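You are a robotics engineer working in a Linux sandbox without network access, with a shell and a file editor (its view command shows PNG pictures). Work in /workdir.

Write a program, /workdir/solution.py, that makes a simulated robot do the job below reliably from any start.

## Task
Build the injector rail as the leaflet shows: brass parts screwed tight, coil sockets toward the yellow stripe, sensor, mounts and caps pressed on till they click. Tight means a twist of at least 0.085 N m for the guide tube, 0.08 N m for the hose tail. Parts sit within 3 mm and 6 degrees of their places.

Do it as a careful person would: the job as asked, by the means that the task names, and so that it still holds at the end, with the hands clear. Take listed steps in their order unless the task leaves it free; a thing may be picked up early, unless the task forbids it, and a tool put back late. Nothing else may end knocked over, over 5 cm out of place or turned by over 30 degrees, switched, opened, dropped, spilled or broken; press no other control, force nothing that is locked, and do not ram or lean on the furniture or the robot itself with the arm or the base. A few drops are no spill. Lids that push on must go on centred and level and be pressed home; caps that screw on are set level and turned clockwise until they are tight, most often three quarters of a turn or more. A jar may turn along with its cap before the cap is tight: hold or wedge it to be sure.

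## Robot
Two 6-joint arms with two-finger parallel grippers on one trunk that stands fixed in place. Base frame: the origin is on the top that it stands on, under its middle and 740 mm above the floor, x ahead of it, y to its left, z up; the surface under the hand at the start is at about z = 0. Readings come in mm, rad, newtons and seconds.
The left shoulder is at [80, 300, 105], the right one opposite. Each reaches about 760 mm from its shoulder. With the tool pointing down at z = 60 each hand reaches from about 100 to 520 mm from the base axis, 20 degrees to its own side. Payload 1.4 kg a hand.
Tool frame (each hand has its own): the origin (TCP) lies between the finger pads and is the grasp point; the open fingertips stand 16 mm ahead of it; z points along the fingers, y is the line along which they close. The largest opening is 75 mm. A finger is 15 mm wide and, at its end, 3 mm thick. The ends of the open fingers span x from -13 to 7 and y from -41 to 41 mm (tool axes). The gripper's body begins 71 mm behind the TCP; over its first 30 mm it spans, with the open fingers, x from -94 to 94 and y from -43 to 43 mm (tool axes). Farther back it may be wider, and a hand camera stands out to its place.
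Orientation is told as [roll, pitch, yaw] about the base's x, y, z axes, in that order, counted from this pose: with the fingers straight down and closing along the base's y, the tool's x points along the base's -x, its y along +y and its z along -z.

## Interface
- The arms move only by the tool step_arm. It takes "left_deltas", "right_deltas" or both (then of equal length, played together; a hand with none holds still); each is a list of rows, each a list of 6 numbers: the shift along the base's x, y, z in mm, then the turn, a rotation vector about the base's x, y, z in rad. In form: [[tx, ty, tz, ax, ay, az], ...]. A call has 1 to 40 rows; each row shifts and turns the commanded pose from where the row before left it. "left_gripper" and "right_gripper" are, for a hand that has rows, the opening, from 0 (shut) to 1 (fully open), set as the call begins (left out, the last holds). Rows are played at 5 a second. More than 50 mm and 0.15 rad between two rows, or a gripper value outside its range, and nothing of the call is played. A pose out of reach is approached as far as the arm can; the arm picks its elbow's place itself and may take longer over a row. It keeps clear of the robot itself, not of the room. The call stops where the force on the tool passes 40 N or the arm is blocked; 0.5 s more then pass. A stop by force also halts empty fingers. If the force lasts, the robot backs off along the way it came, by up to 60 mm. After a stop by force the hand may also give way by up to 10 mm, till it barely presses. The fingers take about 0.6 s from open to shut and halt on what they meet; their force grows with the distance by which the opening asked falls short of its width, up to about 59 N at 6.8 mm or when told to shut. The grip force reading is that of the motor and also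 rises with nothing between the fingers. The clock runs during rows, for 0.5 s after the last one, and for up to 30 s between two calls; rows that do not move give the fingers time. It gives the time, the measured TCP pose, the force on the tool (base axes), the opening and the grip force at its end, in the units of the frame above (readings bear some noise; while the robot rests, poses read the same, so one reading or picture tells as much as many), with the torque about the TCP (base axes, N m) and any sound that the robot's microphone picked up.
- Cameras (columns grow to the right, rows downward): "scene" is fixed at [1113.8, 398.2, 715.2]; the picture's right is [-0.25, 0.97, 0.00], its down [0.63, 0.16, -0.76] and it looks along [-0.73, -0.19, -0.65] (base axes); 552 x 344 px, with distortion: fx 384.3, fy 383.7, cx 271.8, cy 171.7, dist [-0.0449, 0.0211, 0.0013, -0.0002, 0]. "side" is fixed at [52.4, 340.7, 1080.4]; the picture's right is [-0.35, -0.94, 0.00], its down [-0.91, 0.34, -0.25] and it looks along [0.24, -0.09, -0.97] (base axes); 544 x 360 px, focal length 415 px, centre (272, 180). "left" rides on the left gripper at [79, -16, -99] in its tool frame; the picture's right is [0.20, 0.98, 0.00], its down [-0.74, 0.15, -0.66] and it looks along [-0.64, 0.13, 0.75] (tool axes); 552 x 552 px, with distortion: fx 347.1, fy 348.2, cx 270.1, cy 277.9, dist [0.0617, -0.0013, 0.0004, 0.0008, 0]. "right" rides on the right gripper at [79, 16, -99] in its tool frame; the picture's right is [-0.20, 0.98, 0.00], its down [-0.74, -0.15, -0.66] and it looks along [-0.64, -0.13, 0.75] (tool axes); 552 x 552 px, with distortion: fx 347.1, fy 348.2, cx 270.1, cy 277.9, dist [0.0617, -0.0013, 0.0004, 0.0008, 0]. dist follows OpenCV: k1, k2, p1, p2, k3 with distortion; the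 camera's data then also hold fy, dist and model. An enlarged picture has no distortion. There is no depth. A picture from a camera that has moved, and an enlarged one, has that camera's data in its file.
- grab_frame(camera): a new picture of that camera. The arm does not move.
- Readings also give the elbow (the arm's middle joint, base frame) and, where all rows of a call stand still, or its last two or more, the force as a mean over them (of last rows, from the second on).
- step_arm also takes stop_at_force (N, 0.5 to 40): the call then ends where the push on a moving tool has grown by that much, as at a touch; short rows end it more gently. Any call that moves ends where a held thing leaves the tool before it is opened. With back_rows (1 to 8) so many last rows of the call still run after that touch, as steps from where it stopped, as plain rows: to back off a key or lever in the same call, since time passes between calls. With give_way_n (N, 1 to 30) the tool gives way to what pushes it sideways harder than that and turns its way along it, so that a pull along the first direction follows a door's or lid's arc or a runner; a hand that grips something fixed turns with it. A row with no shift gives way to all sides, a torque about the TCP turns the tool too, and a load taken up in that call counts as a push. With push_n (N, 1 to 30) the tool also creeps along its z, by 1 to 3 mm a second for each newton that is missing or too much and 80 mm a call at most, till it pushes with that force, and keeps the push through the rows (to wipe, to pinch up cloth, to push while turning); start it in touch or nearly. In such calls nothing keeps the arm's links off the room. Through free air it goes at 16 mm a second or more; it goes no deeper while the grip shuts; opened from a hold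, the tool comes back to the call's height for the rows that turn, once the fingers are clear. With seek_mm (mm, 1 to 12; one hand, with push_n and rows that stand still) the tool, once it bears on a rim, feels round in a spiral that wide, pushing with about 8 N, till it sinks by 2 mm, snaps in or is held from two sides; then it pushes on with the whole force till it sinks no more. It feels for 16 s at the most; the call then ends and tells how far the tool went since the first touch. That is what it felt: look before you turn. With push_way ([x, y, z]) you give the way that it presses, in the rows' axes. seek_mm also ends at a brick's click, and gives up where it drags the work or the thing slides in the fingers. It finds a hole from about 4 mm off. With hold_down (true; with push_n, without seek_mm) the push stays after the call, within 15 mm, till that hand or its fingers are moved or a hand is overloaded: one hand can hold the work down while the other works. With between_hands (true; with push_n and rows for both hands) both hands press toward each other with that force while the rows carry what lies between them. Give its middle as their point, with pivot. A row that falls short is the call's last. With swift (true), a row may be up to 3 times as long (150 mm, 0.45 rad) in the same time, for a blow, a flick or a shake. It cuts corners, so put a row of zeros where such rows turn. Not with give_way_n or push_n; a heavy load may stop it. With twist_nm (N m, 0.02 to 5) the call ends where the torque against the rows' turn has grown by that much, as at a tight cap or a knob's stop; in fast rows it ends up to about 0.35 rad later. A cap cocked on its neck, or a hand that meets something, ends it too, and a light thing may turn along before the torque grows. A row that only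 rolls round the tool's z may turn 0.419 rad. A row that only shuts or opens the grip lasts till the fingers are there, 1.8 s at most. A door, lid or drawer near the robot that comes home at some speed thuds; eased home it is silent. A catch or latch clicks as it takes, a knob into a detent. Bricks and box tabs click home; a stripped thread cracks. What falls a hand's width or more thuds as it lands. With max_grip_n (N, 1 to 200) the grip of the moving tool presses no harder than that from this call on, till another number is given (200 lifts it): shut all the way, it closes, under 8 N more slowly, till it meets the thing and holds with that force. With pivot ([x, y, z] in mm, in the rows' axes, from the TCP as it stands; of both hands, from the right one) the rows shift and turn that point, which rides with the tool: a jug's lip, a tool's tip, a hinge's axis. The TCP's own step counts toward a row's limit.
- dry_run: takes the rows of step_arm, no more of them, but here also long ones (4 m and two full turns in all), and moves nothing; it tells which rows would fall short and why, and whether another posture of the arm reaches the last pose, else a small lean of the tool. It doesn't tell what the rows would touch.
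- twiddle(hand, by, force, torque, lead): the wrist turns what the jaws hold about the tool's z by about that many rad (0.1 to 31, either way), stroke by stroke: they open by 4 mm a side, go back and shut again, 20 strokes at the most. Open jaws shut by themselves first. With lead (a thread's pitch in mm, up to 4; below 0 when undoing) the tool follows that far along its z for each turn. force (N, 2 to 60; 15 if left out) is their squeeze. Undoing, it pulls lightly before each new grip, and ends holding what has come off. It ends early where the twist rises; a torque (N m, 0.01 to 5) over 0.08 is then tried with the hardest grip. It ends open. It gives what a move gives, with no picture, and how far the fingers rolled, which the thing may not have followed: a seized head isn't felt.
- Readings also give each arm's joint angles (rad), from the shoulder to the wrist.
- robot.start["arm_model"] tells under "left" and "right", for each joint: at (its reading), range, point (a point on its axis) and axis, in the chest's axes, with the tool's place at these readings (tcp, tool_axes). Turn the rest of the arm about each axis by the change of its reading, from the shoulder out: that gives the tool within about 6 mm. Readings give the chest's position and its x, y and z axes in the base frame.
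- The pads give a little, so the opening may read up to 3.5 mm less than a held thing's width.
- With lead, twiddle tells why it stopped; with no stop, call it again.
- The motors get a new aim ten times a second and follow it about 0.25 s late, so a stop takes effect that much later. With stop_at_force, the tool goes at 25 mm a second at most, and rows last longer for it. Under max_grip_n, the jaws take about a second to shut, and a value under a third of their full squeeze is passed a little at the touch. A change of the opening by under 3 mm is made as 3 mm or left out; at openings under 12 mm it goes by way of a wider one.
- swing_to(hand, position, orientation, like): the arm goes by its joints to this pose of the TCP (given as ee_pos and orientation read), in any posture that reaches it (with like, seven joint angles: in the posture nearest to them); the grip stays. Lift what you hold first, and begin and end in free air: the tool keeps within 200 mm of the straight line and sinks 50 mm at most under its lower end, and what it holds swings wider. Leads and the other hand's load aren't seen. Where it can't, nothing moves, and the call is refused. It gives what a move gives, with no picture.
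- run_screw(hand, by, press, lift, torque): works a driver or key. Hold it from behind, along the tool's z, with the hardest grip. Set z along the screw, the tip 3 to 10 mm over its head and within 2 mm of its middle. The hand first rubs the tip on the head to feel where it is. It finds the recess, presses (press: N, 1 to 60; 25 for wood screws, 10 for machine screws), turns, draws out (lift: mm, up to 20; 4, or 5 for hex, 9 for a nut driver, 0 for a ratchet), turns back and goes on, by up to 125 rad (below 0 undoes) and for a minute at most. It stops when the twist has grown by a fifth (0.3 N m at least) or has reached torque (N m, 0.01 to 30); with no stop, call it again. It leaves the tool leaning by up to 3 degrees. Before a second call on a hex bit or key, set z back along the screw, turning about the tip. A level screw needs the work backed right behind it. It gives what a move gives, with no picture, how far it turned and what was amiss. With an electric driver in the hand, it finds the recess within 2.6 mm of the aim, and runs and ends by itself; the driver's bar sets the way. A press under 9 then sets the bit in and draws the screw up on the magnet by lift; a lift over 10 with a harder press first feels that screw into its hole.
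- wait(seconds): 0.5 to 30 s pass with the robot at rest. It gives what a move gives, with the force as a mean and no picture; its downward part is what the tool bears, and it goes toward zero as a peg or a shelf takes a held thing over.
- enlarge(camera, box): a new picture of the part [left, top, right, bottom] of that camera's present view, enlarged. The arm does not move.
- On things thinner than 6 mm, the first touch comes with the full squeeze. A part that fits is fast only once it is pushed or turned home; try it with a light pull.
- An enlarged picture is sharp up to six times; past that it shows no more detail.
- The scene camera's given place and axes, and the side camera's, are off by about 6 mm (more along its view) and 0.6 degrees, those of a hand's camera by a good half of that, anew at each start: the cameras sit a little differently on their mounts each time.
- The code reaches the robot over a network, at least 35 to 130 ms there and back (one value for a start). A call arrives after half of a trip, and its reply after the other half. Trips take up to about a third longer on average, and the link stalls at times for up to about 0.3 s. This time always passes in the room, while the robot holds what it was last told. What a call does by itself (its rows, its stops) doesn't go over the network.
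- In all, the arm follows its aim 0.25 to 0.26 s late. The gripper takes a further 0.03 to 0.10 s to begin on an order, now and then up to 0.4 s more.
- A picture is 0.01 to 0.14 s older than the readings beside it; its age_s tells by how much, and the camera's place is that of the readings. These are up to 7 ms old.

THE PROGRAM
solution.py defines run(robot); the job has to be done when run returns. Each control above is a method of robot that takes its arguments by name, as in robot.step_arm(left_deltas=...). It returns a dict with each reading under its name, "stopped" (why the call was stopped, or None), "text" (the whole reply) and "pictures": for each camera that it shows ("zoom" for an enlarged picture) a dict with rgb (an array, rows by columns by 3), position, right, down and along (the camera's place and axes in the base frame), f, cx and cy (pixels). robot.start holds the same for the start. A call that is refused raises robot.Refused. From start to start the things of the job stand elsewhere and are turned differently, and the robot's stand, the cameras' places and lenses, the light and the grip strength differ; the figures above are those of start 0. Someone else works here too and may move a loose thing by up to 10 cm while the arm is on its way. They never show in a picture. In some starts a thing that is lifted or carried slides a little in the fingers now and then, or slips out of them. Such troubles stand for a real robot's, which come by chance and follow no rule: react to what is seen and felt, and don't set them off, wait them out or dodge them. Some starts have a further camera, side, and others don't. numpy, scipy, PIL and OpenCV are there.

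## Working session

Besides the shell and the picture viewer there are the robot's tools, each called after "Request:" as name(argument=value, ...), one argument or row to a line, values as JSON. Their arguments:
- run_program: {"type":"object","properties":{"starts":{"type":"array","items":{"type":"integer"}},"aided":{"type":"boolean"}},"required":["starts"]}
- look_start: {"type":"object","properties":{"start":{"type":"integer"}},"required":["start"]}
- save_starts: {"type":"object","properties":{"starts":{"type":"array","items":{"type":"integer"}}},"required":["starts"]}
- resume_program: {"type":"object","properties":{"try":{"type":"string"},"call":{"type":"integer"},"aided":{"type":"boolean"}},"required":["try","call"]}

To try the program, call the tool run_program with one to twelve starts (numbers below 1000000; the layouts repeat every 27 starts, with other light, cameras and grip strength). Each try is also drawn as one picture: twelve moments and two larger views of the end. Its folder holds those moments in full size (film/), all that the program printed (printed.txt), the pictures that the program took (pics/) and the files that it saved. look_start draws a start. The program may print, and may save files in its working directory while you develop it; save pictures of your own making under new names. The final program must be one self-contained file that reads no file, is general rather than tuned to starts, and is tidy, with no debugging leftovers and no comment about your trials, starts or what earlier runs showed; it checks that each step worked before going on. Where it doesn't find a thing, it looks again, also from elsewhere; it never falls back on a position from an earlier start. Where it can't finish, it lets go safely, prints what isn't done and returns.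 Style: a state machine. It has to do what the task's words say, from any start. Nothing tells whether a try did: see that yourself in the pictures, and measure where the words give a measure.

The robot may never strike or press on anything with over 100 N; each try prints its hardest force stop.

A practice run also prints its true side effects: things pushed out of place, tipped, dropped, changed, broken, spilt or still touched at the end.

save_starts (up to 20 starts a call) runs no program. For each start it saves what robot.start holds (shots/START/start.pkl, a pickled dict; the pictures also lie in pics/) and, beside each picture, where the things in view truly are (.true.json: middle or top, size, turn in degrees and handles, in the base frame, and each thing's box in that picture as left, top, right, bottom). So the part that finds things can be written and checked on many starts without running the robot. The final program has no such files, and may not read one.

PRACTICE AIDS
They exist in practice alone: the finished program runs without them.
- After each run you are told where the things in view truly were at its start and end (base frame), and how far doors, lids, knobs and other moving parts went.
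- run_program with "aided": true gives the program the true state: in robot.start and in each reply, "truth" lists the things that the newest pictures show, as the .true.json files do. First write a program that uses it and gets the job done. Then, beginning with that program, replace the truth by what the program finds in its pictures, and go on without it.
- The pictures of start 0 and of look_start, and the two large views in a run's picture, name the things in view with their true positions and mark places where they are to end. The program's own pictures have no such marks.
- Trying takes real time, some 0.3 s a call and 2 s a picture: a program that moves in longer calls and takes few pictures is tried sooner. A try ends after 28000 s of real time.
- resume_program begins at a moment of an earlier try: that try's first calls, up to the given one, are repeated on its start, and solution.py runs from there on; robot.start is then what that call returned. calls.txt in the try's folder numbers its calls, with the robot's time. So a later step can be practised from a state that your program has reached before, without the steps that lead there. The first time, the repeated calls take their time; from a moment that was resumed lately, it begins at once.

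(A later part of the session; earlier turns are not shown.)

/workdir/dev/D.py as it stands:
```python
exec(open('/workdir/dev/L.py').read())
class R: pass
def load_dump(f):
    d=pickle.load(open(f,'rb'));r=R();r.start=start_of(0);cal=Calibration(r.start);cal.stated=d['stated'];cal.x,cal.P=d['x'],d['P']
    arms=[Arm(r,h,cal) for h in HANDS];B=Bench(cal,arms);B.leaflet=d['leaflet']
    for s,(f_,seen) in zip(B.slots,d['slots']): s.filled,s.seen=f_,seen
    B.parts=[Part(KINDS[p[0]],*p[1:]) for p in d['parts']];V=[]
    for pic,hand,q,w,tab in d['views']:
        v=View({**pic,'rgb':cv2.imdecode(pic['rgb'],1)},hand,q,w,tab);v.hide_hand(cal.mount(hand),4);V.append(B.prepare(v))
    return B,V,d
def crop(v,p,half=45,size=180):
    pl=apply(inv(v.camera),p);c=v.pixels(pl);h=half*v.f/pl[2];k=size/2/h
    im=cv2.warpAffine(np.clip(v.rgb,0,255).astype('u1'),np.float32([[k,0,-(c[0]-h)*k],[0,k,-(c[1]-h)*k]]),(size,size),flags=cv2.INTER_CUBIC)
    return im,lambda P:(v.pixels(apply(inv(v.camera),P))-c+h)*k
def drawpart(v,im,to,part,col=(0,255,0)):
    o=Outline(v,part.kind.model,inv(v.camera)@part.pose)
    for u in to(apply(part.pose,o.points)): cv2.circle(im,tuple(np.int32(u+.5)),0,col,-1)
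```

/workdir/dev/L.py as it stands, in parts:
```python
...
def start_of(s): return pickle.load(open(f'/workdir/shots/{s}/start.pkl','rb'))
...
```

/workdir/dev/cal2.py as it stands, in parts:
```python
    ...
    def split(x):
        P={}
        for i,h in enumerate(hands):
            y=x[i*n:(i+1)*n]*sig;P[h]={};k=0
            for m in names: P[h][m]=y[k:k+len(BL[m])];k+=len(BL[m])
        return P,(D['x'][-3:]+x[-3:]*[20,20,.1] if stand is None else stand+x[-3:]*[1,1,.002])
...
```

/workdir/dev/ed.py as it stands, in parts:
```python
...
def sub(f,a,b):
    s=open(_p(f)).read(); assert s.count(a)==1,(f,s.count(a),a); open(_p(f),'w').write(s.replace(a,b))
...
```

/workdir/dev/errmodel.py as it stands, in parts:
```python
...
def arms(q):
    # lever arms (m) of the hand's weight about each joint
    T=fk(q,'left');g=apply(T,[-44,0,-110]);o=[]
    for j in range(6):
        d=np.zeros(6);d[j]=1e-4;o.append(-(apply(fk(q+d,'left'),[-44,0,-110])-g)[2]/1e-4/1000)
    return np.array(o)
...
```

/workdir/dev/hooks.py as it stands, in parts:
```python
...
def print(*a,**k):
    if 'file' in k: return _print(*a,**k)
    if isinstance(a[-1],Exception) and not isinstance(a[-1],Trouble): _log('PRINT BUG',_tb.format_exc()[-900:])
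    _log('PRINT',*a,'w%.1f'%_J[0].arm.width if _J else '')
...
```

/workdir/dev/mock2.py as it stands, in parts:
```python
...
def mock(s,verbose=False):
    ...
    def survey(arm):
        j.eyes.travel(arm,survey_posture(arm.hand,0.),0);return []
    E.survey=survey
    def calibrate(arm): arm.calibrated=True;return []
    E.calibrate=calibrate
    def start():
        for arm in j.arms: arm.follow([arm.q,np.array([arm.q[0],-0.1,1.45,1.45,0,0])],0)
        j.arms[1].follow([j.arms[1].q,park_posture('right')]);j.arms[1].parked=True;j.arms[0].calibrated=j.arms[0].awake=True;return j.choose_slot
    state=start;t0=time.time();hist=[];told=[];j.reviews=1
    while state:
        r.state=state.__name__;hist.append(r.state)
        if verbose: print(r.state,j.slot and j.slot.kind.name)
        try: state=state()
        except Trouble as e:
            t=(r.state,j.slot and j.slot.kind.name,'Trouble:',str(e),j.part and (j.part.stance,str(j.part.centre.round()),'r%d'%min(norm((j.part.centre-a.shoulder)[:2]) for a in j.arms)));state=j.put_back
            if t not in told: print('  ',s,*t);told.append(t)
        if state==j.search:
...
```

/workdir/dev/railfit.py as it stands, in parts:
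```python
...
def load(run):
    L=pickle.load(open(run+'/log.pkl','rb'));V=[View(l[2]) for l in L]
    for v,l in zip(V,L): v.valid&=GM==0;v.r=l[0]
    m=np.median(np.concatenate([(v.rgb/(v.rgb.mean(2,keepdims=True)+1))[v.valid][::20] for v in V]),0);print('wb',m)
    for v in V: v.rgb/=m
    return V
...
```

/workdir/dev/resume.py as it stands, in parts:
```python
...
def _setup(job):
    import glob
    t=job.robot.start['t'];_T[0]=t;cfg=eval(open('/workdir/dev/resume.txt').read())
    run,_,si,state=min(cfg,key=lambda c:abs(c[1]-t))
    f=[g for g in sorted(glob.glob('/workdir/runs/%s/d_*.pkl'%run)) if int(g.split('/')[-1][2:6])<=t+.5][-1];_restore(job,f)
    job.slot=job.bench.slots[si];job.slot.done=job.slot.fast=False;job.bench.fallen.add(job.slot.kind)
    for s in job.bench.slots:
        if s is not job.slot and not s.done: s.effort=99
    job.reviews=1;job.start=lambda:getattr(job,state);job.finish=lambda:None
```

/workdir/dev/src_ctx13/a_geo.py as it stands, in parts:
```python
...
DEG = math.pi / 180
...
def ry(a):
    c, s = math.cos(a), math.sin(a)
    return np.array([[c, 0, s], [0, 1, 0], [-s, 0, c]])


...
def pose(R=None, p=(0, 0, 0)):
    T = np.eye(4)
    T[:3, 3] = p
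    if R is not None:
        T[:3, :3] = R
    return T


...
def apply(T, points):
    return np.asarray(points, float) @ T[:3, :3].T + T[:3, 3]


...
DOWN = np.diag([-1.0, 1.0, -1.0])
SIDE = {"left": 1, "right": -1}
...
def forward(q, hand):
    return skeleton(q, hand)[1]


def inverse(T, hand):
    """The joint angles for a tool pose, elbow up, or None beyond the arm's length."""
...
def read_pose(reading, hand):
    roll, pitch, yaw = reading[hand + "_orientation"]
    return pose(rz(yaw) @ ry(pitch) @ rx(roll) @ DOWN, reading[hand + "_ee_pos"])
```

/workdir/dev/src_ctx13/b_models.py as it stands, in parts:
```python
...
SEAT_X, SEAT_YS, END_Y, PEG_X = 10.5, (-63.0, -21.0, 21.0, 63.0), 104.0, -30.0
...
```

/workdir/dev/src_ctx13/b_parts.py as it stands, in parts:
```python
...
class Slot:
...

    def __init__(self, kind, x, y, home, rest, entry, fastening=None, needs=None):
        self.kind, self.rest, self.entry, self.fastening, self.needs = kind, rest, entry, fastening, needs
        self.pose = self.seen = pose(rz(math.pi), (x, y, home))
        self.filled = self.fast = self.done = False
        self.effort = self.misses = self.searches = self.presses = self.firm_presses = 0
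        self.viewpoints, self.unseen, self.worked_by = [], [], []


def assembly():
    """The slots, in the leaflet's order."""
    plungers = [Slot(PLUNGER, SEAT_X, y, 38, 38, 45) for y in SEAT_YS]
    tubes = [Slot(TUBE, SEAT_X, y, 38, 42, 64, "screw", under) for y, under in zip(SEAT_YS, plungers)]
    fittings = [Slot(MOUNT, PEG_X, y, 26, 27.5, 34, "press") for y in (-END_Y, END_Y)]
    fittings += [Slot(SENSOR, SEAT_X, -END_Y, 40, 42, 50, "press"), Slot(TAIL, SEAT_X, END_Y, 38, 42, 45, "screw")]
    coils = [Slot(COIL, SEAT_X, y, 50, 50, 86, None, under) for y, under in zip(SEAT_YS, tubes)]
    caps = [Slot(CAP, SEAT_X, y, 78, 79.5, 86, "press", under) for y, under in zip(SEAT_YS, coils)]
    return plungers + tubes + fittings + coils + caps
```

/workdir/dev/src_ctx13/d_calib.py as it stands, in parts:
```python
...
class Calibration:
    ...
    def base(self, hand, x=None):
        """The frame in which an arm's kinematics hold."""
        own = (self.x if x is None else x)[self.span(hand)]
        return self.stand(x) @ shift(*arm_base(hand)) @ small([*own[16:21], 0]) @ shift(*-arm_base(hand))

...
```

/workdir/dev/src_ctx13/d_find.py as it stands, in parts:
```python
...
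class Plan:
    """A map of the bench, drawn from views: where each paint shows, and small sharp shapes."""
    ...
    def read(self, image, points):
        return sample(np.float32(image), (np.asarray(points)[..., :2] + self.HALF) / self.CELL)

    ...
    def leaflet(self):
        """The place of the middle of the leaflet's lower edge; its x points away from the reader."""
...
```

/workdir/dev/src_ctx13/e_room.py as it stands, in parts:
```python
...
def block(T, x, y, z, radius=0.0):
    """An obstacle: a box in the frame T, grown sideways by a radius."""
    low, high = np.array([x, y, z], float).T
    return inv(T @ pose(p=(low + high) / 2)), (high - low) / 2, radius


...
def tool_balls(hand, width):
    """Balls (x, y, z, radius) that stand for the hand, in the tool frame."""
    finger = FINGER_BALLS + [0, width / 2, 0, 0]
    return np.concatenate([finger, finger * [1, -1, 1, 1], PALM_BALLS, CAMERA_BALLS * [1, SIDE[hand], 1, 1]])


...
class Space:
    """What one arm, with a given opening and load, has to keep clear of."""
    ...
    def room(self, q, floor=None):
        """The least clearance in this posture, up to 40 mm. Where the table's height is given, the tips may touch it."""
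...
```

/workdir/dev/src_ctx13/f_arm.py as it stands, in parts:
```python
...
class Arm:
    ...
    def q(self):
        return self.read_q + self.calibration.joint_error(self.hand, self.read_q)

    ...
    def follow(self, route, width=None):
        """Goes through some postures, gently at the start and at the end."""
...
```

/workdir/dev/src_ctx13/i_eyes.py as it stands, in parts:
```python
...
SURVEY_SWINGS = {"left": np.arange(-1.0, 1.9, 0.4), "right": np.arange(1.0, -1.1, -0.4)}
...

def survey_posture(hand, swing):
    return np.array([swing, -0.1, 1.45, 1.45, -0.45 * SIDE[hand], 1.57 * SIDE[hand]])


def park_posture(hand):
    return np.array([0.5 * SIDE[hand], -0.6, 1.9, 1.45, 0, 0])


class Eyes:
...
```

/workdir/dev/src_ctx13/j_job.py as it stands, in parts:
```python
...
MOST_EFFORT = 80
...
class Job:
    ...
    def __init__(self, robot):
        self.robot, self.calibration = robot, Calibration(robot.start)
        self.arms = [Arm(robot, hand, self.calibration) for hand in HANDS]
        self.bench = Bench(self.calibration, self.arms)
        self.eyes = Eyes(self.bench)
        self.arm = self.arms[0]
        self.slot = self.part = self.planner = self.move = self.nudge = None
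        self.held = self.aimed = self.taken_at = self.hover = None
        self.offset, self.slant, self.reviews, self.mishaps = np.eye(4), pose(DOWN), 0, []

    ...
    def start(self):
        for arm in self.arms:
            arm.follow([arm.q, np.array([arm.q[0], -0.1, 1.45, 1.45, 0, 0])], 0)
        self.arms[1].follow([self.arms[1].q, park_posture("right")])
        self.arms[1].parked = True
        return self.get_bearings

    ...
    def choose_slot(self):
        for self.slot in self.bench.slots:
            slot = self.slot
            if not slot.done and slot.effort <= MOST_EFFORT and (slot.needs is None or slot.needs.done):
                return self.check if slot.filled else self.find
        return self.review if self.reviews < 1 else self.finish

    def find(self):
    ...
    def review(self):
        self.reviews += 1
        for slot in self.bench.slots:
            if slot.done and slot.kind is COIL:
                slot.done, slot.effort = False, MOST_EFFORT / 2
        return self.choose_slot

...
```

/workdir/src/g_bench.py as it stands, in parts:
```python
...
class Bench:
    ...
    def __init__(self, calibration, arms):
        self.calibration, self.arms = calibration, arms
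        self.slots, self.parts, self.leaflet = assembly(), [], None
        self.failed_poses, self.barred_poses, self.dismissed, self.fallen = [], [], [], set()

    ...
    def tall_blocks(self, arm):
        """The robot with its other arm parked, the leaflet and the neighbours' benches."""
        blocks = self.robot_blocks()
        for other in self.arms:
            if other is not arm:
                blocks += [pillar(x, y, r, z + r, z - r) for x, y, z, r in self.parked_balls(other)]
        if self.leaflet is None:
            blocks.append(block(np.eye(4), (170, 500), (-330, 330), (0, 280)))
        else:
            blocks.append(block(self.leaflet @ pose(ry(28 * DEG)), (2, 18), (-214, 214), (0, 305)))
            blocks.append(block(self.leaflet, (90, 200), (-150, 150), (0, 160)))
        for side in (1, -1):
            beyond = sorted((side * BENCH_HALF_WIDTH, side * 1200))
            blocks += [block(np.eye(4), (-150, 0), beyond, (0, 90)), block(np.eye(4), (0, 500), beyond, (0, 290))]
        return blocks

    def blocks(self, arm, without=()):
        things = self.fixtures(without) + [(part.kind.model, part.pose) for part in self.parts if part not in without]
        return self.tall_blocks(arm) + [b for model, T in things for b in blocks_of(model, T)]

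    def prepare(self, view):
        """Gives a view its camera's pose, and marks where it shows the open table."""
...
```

```bash
cd /workdir && python - <<'E'
exec(open('dev/ed.py').read())
sub('i_eyes.py','''def survey_posture(hand, swing):
    return np.array([swing, -0.1, 1.45, 1.45, -0.45 * SIDE[hand], 1.57 * SIDE[hand]])


def park_posture(hand):
    return np.array([0.5 * SIDE[hand], -0.6, 1.9, 1.45, 0, 0])
''','''def survey_posture(hand, swing):
    """Like the park posture it keeps the hand higher than a leaflet, so it can be taken before anything is known."""
    return np.array([swing, -0.2, 1.42, 1.49, -0.45 * SIDE[hand], 1.57 * SIDE[hand]])


def park_posture(hand):
    return np.array([0.5 * SIDE[hand], -0.45, 1.38, 1.47, 0, 0])
''')
sub('j_job.py','''            arm.follow([arm.q, np.array([arm.q[0], -0.1, 1.45, 1.45, 0, 0])], 0)
        self.arms[1].follow([self.arms[1].q, park_posture("right")])
''','''            arm.follow([arm.q, np.array([arm.q[0], -0.2, 1.25, 1.45, 0, 0])], 0)
        self.arms[1].follow([self.arms[1].q, park_posture("right")])
''')
sub('g_bench.py','''            blocks.append(block(self.leaflet @ pose(ry(28 * DEG)), (2, 18), (-214, 214), (0, 305)))
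''','''            sheet = self.leaflet @ pose(ry(28 * DEG))
            blocks += [block(sheet, (2, 18), (-214, 214), (0, 200)), block(sheet, (-10, 30), (-226, 226), (200, 318))]
''')
sub('g_bench.py','''"""The robot with its other arm parked, the leaflet and the neighbours' benches."""''','''"""The robot with its other arm parked, the leaflet with a berth round its top, and the neighbours' benches."""''')
sub('j_job.py','''        for self.slot in self.bench.slots:
            slot = self.slot
            if not slot.done and slot.effort <= MOST_EFFORT and (slot.needs is None or slot.needs.done):
                return self.check if slot.filled else self.find
        return self.review if self.reviews < 1 else self.finish
''','''        self.slot = next((slot for slot in self.bench.slots if not slot.done), self.slot)
        if self.slot.done:
            return self.finish if self.reviewed else self.review
        if self.slot.effort > MOST_EFFORT:
            return self.finish
        return self.check if self.slot.filled else self.find
''')
sub('j_job.py','self.offset, self.slant, self.reviews, self.mishaps = np.eye(4), pose(DOWN), 0, []','self.offset, self.slant, self.reviewed, self.mishaps = np.eye(4), pose(DOWN), False, []')
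sub('j_job.py','self.reviews += 1','self.reviewed = True')
sub('b_parts.py','''    def __init__(self, kind, x, y, home, rest, entry, fastening=None, needs=None):
        self.kind, self.rest, self.entry, self.fastening, self.needs = kind, rest, entry, fastening, needs
''','''    def __init__(self, kind, x, y, home, rest, entry, fastening=None):
        self.kind, self.rest, self.entry, self.fastening = kind, rest, entry, fastening
''')
sub('b_parts.py','"screw", under) for y, under in zip(SEAT_YS, plungers)]','"screw") for y in SEAT_YS]')
sub('b_parts.py','86, None, under) for y, under in zip(SEAT_YS, tubes)]','86) for y in SEAT_YS]')
sub('b_parts.py','"press", under) for y, under in zip(SEAT_YS, coils)]','"press") for y in SEAT_YS]')
E
grep -n "needs\|reviews" src/*.py dev/hooks.py; sed -i 's/j.reviews=1/j.reviewed=True/' dev/mock2.py; sed -i 's/job.reviews=1/job.reviewed=True/' dev/resume.py
cat > /tmp/r.py <<'E'
exec(open('/workdir/dev/D.py').read())
def low(q,h,base=np.eye(4),w=0):
    b=tool_balls(h,w);return (apply(base@forward(q,h),b[:,:3])[:,2]-b[:,3]).min()
up=np.array([0,-.2,1.25,1.45,0,0])
print('nominal survey',low(survey_posture('left',0),'left'),forward(survey_posture('left',0),'left')[:3,3],'raised',low(up,'left'),forward(up,'left')[:3,3],'park',low(park_posture('left'),'left'),forward(park_posture('left')*[0,1,1,1,1,1],'left')[:3,3])
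bp=Plan.best_place;S=[]
def _b(self,*a,**k): r=bp(self,*a,**k);S.append(r[0]);return r
Plan.best_place=_b
for f in sorted(glob.glob('runs/03[89]_*')+glob.glob('runs/040_*')):
    if not glob.glob(f+'/d_*'): continue
    g=[x for x in sorted(glob.glob(f+'/d_*update*.pkl')) if len(x.split('update')[1])>5]
    B,V,d=load_dump(g[0]);Plan(V[:8]).leaflet();Plan(V).leaflet()
    out=[]
    for a in B.arms:
        h=a.hand;sp=Space(a,B.tall_blocks(a),0)
        out.append('%s survey %s park %3d |'%(h[0],np.int32([sp.room(survey_posture(h,s)) for s in SURVEY_SWINGS[h]]),sp.room(park_posture(h))))
    print(f[-12:],'L%2d'%(int(f.split('start')[1])%27),np.round(S[-2:],2),*out)
E
python /tmp/r.py; python -c "
import pickle
for s in range(27):
    try: d=pickle.load(open('shots/%d/start.pkl'%s,'rb'));print(s,d['left_ee_pos'],d['right_ee_pos'],end='; ')
    except Exception as e: pass"
```

```text
src/e_room.py:121:        """Whether a route keeps the margin; near the ends, given as (place, room), it needs no more than they have."""
src/e_room.py:132:        """A posture like q with the hand that much higher, tilted outward where the wrist needs it."""
nominal survey 302.3971371980622 [322.57 188.05 318.42] raised 303.15464734163163 [318.77 300.   318.85] park 315.33262547663236 [255.56 300.   330.37]
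038_start108 L 0 [0.12 0.12] l survey [12 40 40 40 40 40 40 40] park  40 | r survey [13 40 40 40 24 12] park  34 |
038_start109 L 1 [0.31 0.31] l survey [12 40 40 40 40 40 40 40] park  40 | r survey [13 40 30 12 12 12] park  40 |
038_start110 L 2 [0.13 0.14] l survey [15 40 40 40 40 40 40 40] park  40 | r survey [13 40 40 14 19 40] park  40 |
038_start111 L 3 [0.12 0.12] l survey [14 40 40 40 28 40 40 40] park  20 | r survey [13 40 40 40 40 40] park  40 |
038_start112 L 4 [0.11 0.12] l survey [16 40 40 40 40 40 40 40] park  40 | r survey [13 40 26 12 12 25] park  40 |
038_start113 L 5 [0.11 0.11] l survey [12 40 40 40 40 40 40 40] park  40 | r survey [13 40 40 15 18 40] park  40 |
038_start114 L 6 [0.29 0.28] l survey [12 40 40 40 40 40 40 40] park  40 | r survey [13 40 40 34 12 38] park  40 |
038_start115 L 7 [0.27 0.27] l survey [12 40 40 40 40 40 40 40] park  40 | r survey [13 40 40 32 13 12] park  40 |
038_start116 L 8 [0.3 0.3] l survey [14 40 40 40 40 40 40 40] park  40 | r survey [13 40 40 38 12 32] park  40 |
038_start117 L 9 [0.11 0.11] l survey [13 40 40 40 40 40 40 40] park  40 | r survey [13 40 12 12 12 12] park  40 |
038_start118 L10 [0.11 0.12] l survey [15 40 40 40 40 40 40 40] park  40 | r survey [13 40 18 12 12 12] park  40 |
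038_start119 L11 [0.12 0.13] l survey [10 40 40 40 40 40 40 40] park  40 | r survey [13 40 30 12 12 14] park  40 |
039_start120 L12 [0.18 0.17] l survey [12 40 40 40 40 40 40 40] park  40 | r survey [13 40 34 12 12 23] park  40 |
039_start121 L13 [0.14 0.14] l survey [16 40 40 40 40 40 40 40] park  40 | r survey [13 40 40 31 36 40] park  40 |
039_start122 L14 [0.1  0.09] l survey [15 40 40 40 40 40 40 40] park  40 | r survey [13 40 24 12 12 12] park  31 |
039_start123 L15 [0.1 0.1] l survey [15 40 40 40 40 40 40 40] park  40 | r survey [13 40 40 12 12 36] park  40 |
039_start124 L16 [0.11 0.11] l survey [13 40 40 40 40 40 40 40] park  40 | r survey [13 40 40 40 33 40] park  40 |
039_start125 L17 [0.28 0.28] l survey [15 40 40 40 40 40 40 40] park  40 | r survey [13 40 40 39 18 12] park  40 |
039_start126 L18 [0.11 0.11] l survey [15 40 40 40 40 40 40 40] park  40 | r survey [13 40 40 35 40 40] park  40 |
039_start127 L19 [0.17 0.17] l survey [14 40 40 40 40 40 40 40] park  40 | r survey [13 40 40 15 14 40] park  40 |
039_start128 L20 [0.11 0.1 ] l survey [11 40 40 40 40 40 40 40] park  40 | r survey [13 40 40 12 13 40] park  40 |
039_start129 L21 [0.12 0.13] l survey [12 40 40 40 40 40 40 40] park  40 | r survey [13 40 40 40 33 40] park  40 |
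039_start130 L22 [0.1  0.11] l survey [12 40 40 40 40 40 40 40] park  40 | r survey [-18 -18 -18 -18 -18 -18] park -34 |
039_start131 L23 [0.29 0.29] l survey [11 40 40 40 40 40 40 40] park  40 | r survey [13 40 40 14 12 37] park  40 |
040_start132 L24 [0.28 0.28] l survey [12 40 40 40 40 40 40 40] park  40 | r survey [13 40 40 18 27 40] park  40 |
040_start133 L25 [0.22 0.21] l survey [13 40 40 40 40 40 40 40] park  40 | r survey [13 40 40 40 14 40] park  40 |
040_start134 L26 [0.12 0.12] l survey [15 40 40 40 40 40 40 40] park  40 | r survey [13 40 40 40 12 37] park  40 |
040_start135 L 0 [0.15 0.15] l survey [ 9 40 40 40 40 40 40 40] park  40 | r survey [13 40 40 40 22 12] park  40 |
040_start136 L 1 [0.09 0.1 ] l survey [11 40 40 40 40 40 40 40] park  40 | r survey [13 40 30 12 12 12] park  40 |
040_start137 L 2 [0.13 0.13] l survey [11 40 40 40 40 40 40 40] park  40 | r survey [13 40 40 17 26 40] park  40 |
040_start138 L 3 [0.12 0.12] l survey [17 40 40 40 25 40 40 40] park  22 | r survey [13 40 40 40 40 40] park  40 |
040_start139 L 4 [0.15 0.14] l survey [18 40 40 40 40 40 40 40] park  40 | r survey [13 40 23 12 12 20] park  40 |
040_start140 L 5 [0.1 0.1] l survey [12 40 40 40 40 40 40 40] park  40 | r survey [13 40 40 14 16 40] park  40 |
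040_start141 L 6 [0.09 0.09] l survey [11 40 40 40 40 40 40 40] park  40 | r survey [13 40 40 33 12 39] park  40 |
040_start156 L21 [0.28 0.28] l survey [11 40 40 40 40 40 40 40] park  40 | r survey [13 40 40 40 29 40] park  40 |
040_start157 L22 [0.12 0.13] l survey [11 40 40 40 40 40 40 40] park  40 | r survey [-18 -18 -18 -18 -18 -18] park -34 |
0 [398.2, 296.3, 108.5] [394.9, -296.6, 120.8]; 1 [396.4, 296.6, 113.5] [394.8, -296.7, 122.2]; 2 [188.3, 629.2, 109.0] [397.5, -297.0, 117.3]; 3 [388.3, 220.7, 122.7] [397.1, -296.5, 120.4]; 4 [188.7, 628.3, 108.4] [397.1, -296.6, 117.8]; 5 [396.5, 296.3, 110.1] [397.3, -296.8, 117.8]; 6 [397.5, 297.1, 110.7] [395.8, -297.2, 119.3]; 7 [398.2, 296.6, 110.6] [399.9, -296.7, 126.2]; 8 [396.4, 296.5, 109.3] [396.4, -296.5, 117.8]; 9 [395.0, 296.9, 109.9] [396.9, -296.7, 117.7]; 10 [187.5, 629.2, 108.5] [397.4, -296.2, 117.7]; 11 [397.9, 296.2, 106.1] [397.6, -296.9, 117.4]; 12 [392.6, 296.7, 110.5] [397.4, -296.6, 117.5]; 13 [188.1, 628.5, 108.6] [396.8, -296.5, 117.7]; 14 [398.5, 297.0, 110.4] [396.9, -296.5, 118.4]; 15 [186.5, 628.5, 108.9] [396.7, -296.4, 117.9]; 16 [396.6, 296.2, 109.9] [397.6, -296.4, 117.8]; 17 [392.6, 296.9, 110.8] [397.0, -296.5, 117.7]; 18 [395.5, 296.5, 103.4] [398.2, -296.4, 116.1]; 19 [187.6, 629.3, 108.5] [397.5, -297.0, 116.8]; 20 [396.2, 296.8, 101.9] [398.6, -296.4, 116.2]; 21 [397.7, 296.4, 109.9] [396.9, -296.7, 117.9]; 22 [397.5, 296.8, 109.3] [397.2, -296.5, 117.5]; 23 [396.8, 296.8, 109.2] [397.4, -296.8, 117.0]; 24 [398.4, 296.6, 108.2] [397.7, -295.9, 116.7]; 25 [399.2, 296.4, 116.2] [396.8, -296.9, 117.9]; 26 [396.7, 296.9, 111.0] [394.9, -296.9, 119.9]; 
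```

```bash
cd /workdir && cat > /tmp/r.py <<'E'
exec(open('/workdir/dev/D.py').read())
bp=Plan.best_place;S=[]
def _b(self,*a,**k): r=bp(self,*a,**k);S.append(r[0]);return r
Plan.best_place=_b
for f in sorted(glob.glob('runs/03[89]_*')+glob.glob('runs/040_*')):
    if not glob.glob(f+'/d_*'): continue
    g=[x for x in sorted(glob.glob(f+'/d_*update*.pkl')) if len(x.split('update')[1])>5]
    B,V,d=load_dump(g[0])
    if '111' in f:
        a=B.arms[0];q=inverse(read_pose(start_of(3),'left'),'left');sp=Space(a,B.tall_blocks(a),75)
        up=np.array([q[0],-.2,1.25,1.45,0,0])
        print(np.int32([sp.room(x) for x in [*np.linspace(q,up,10),*np.linspace(up,survey_posture('left',-1),10)]]))
    B.leaflet=None;Plan([B.prepare(v) for v in V[:8]]).leaflet()
print(np.sort(S))
E
python /tmp/r.py & (timeout 500 python dev/mock2.py 84 2>&1 | tail -15); wait
```

```text
[17 26 40 40 40 40 40 40 40 40 40 40 40 40 40 40 40 40 31 14]
[0.25 0.26 0.28 0.28 0.29 0.29 0.29 0.3  0.3  0.34 0.35 0.36 0.38 0.38 0.38 0.38 0.38 0.39 0.39 0.39 0.39 0.39 0.39 0.39 0.39 0.39 0.4  0.4  0.4  0.4  0.4  0.4  0.4
 0.4  0.4  0.4 ]
   lean coil -63.0 right 28 19 sweep 1.6
   lean coil -21.0 right 20 22 sweep 1.8
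   lean cap -63.0 right 28 12 sweep 1.0
   lean cap -21.0 right 20 8 sweep 0.6
   nudge cap upright [  20. -285.    8.] r [734, 701] leaf [-211. -291.] base [711. -40.] gap 5 ('right', array([-14.,  79.,   0.])) 8s
   nudge cap upright [  20. -285.    8.] r [734, 701] leaf [-211. -291.] base [711. -40.] gap 5 ('right', array([-7., 39.,  0.])) 7s
   nudge cap upright [  20. -285.    8.] r [734, 701] leaf [-211. -291.] base [711. -40.] gap 5 ('left', array([31., 26.,  0.])) 5s
   nudge cap upright [  20. -285.    8.] r [734, 701] leaf [-211. -291.] base [711. -40.] gap 5 None 5s
   nudge cap upright [  20. -285.    8.] r [734, 701] leaf [-211. -291.] base [711. -40.] gap 5 None 5s
   nudge cap upright [  20. -285.    8.] r [734, 701] leaf [-211. -291.] base [711. -40.] gap 5 None 5s
   nudge cap upright [  20. -285.    8.] r [734, 701] leaf [-211. -291.] base [711. -40.] gap 5 ('left', array([31., 26.,  0.])) 5s
   nudge cap upright [  50. -260.    8.] r [699, 694] leaf [-182. -264.] base [689.  -7.] gap 12 ('right', array([-7., 39.,  0.])) 9s
   lean cap 21.0 left 20 17 sweep 1.4
   lean cap 63.0 right 10 23 sweep 1.9
84 L3 rakes 8 ##########.######### robot 1772s calls 846 picks 36 cpu 194s right
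```

```bash
cd /workdir && (timeout 560 python dev/mock2.py 84 > /tmp/m1 2>&1 & SRC=/workdir/dev/src_ctx13 timeout 560 python dev/mock2.py 84 > /tmp/m0 2>&1; wait); grep -v "lean" /tmp/m1 | cut -c1-200; echo; grep -v lean /tmp/m0 | cut -c1-200
```

```text
   nudge plunger upright [  30. -340.   13.] r [782, 754] leaf [-199. -345.] base [766. -37.] gap 37 ('right', array([-31.,  26.,   0.])) 2s
   nudge plunger upright [  30. -340.   13.] r [782, 754] leaf [-199. -345.] base [766. -37.] gap 28 ('right', array([50., 87.,  0.])) 3s
   nudge plunger upright [  30. -340.   13.] r [782, 754] leaf [-199. -345.] base [766. -37.] gap 28 ('right', array([ 7., 39.,  0.])) 3s
   nudge plunger upright [  30. -340.   13.] r [782, 754] leaf [-199. -345.] base [766. -37.] gap 28 None 2s
   nudge plunger upright [  30. -340.   13.] r [782, 754] leaf [-199. -345.] base [766. -37.] gap 28 ('right', array([-31.,  26.,   0.])) 3s
   nudge plunger upright [  -1. -314.   13.] r [768, 717] leaf [-230. -320.] base [737. -64.] gap 16 ('right', array([-10.,  59.,   0.])) 6s
   84 SEARCH sensor []
   nudge cap upright [  20. -285.    8.] r [734, 701] leaf [-211. -291.] base [711. -40.] gap 5 ('right', array([-14.,  79.,   0.])) 12s
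   nudge cap upright [  20. -285.    8.] r [734, 701] leaf [-211. -291.] base [711. -40.] gap 5 ('right', array([-7., 39.,  0.])) 9s
   nudge cap upright [  20. -285.    8.] r [734, 701] leaf [-211. -291.] base [711. -40.] gap 5 ('left', array([31., 26.,  0.])) 7s
   nudge cap upright [  20. -285.    8.] r [734, 701] leaf [-211. -291.] base [711. -40.] gap 5 None 7s
   nudge cap upright [  20. -285.    8.] r [734, 701] leaf [-211. -291.] base [711. -40.] gap 5 None 6s
   nudge cap upright [  20. -285.    8.] r [734, 701] leaf [-211. -291.] base [711. -40.] gap 5 None 7s
   nudge cap upright [  20. -285.    8.] r [734, 701] leaf [-211. -291.] base [711. -40.] gap 5 ('left', array([31., 26.,  0.])) 6s
   nudge cap upright [  50. -260.    8.] r [699, 694] leaf [-182. -264.] base [689.  -7.] gap 12 ('right', array([-7., 39.,  0.])) 12s
84 L3 rakes 8 ##########.######### robot 1772s calls 846 picks 36 cpu 233s right

   nudge plunger upright [  30. -340.   13.] r [782, 754] leaf [-199. -345.] base [766. -37.] gap 37 ('right', array([-31.,  26.,   0.])) 3s
   nudge plunger upright [  30. -340.   13.] r [782, 754] leaf [-199. -345.] base [766. -37.] gap 28 ('right', array([50., 87.,  0.])) 2s
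   nudge plunger upright [  30. -340.   13.] r [782, 754] leaf [-199. -345.] base [766. -37.] gap 28 ('right', array([ 7., 39.,  0.])) 2s
   nudge plunger upright [  30. -340.   13.] r [782, 754] leaf [-199. -345.] base [766. -37.] gap 28 None 2s
   nudge plunger upright [  30. -340.   13.] r [782, 754] leaf [-199. -345.] base [766. -37.] gap 28 ('right', array([-31.,  26.,   0.])) 2s
   nudge plunger upright [  -1. -314.   13.] r [768, 717] leaf [-230. -320.] base [737. -64.] gap 16 ('right', array([-10.,  59.,   0.])) 5s
   84 SEARCH sensor []
   nudge cap upright [  20. -285.    8.] r [734, 701] leaf [-211. -291.] base [711. -40.] gap 5 ('right', array([-14.,  79.,   0.])) 11s
   nudge cap upright [  20. -285.    8.] r [734, 701] leaf [-211. -291.] base [711. -40.] gap 5 ('right', array([-7., 39.,  0.])) 8s
   nudge cap upright [  20. -285.    8.] r [734, 701] leaf [-211. -291.] base [711. -40.] gap 5 ('left', array([31., 26.,  0.])) 6s
   nudge cap upright [  20. -285.    8.] r [734, 701] leaf [-211. -291.] base [711. -40.] gap 5 None 6s
   nudge cap upright [  20. -285.    8.] r [734, 701] leaf [-211. -291.] base [711. -40.] gap 5 None 7s
   nudge cap upright [  20. -285.    8.] r [734, 701] leaf [-211. -291.] base [711. -40.] gap 5 None 6s
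   nudge cap upright [  20. -285.    8.] r [734, 701] leaf [-211. -291.] base [711. -40.] gap 5 ('left', array([31., 26.,  0.])) 7s
   nudge cap upright [  50. -260.    8.] r [699, 694] leaf [-182. -264.] base [689.  -7.] gap 12 ('right', array([-7., 39.,  0.])) 12s
84 L3 rakes 8 ##########.######### robot 1829s calls 861 picks 37 cpu 240s right
```

```bash
cd /workdir && cat src/*.py dev/hooks.py > solution.py && python -c "import ast;ast.parse(open('solution.py').read())" && df -h . | tail -1
```

```text
/dev/vda        252G   15G   67G  19% /
```

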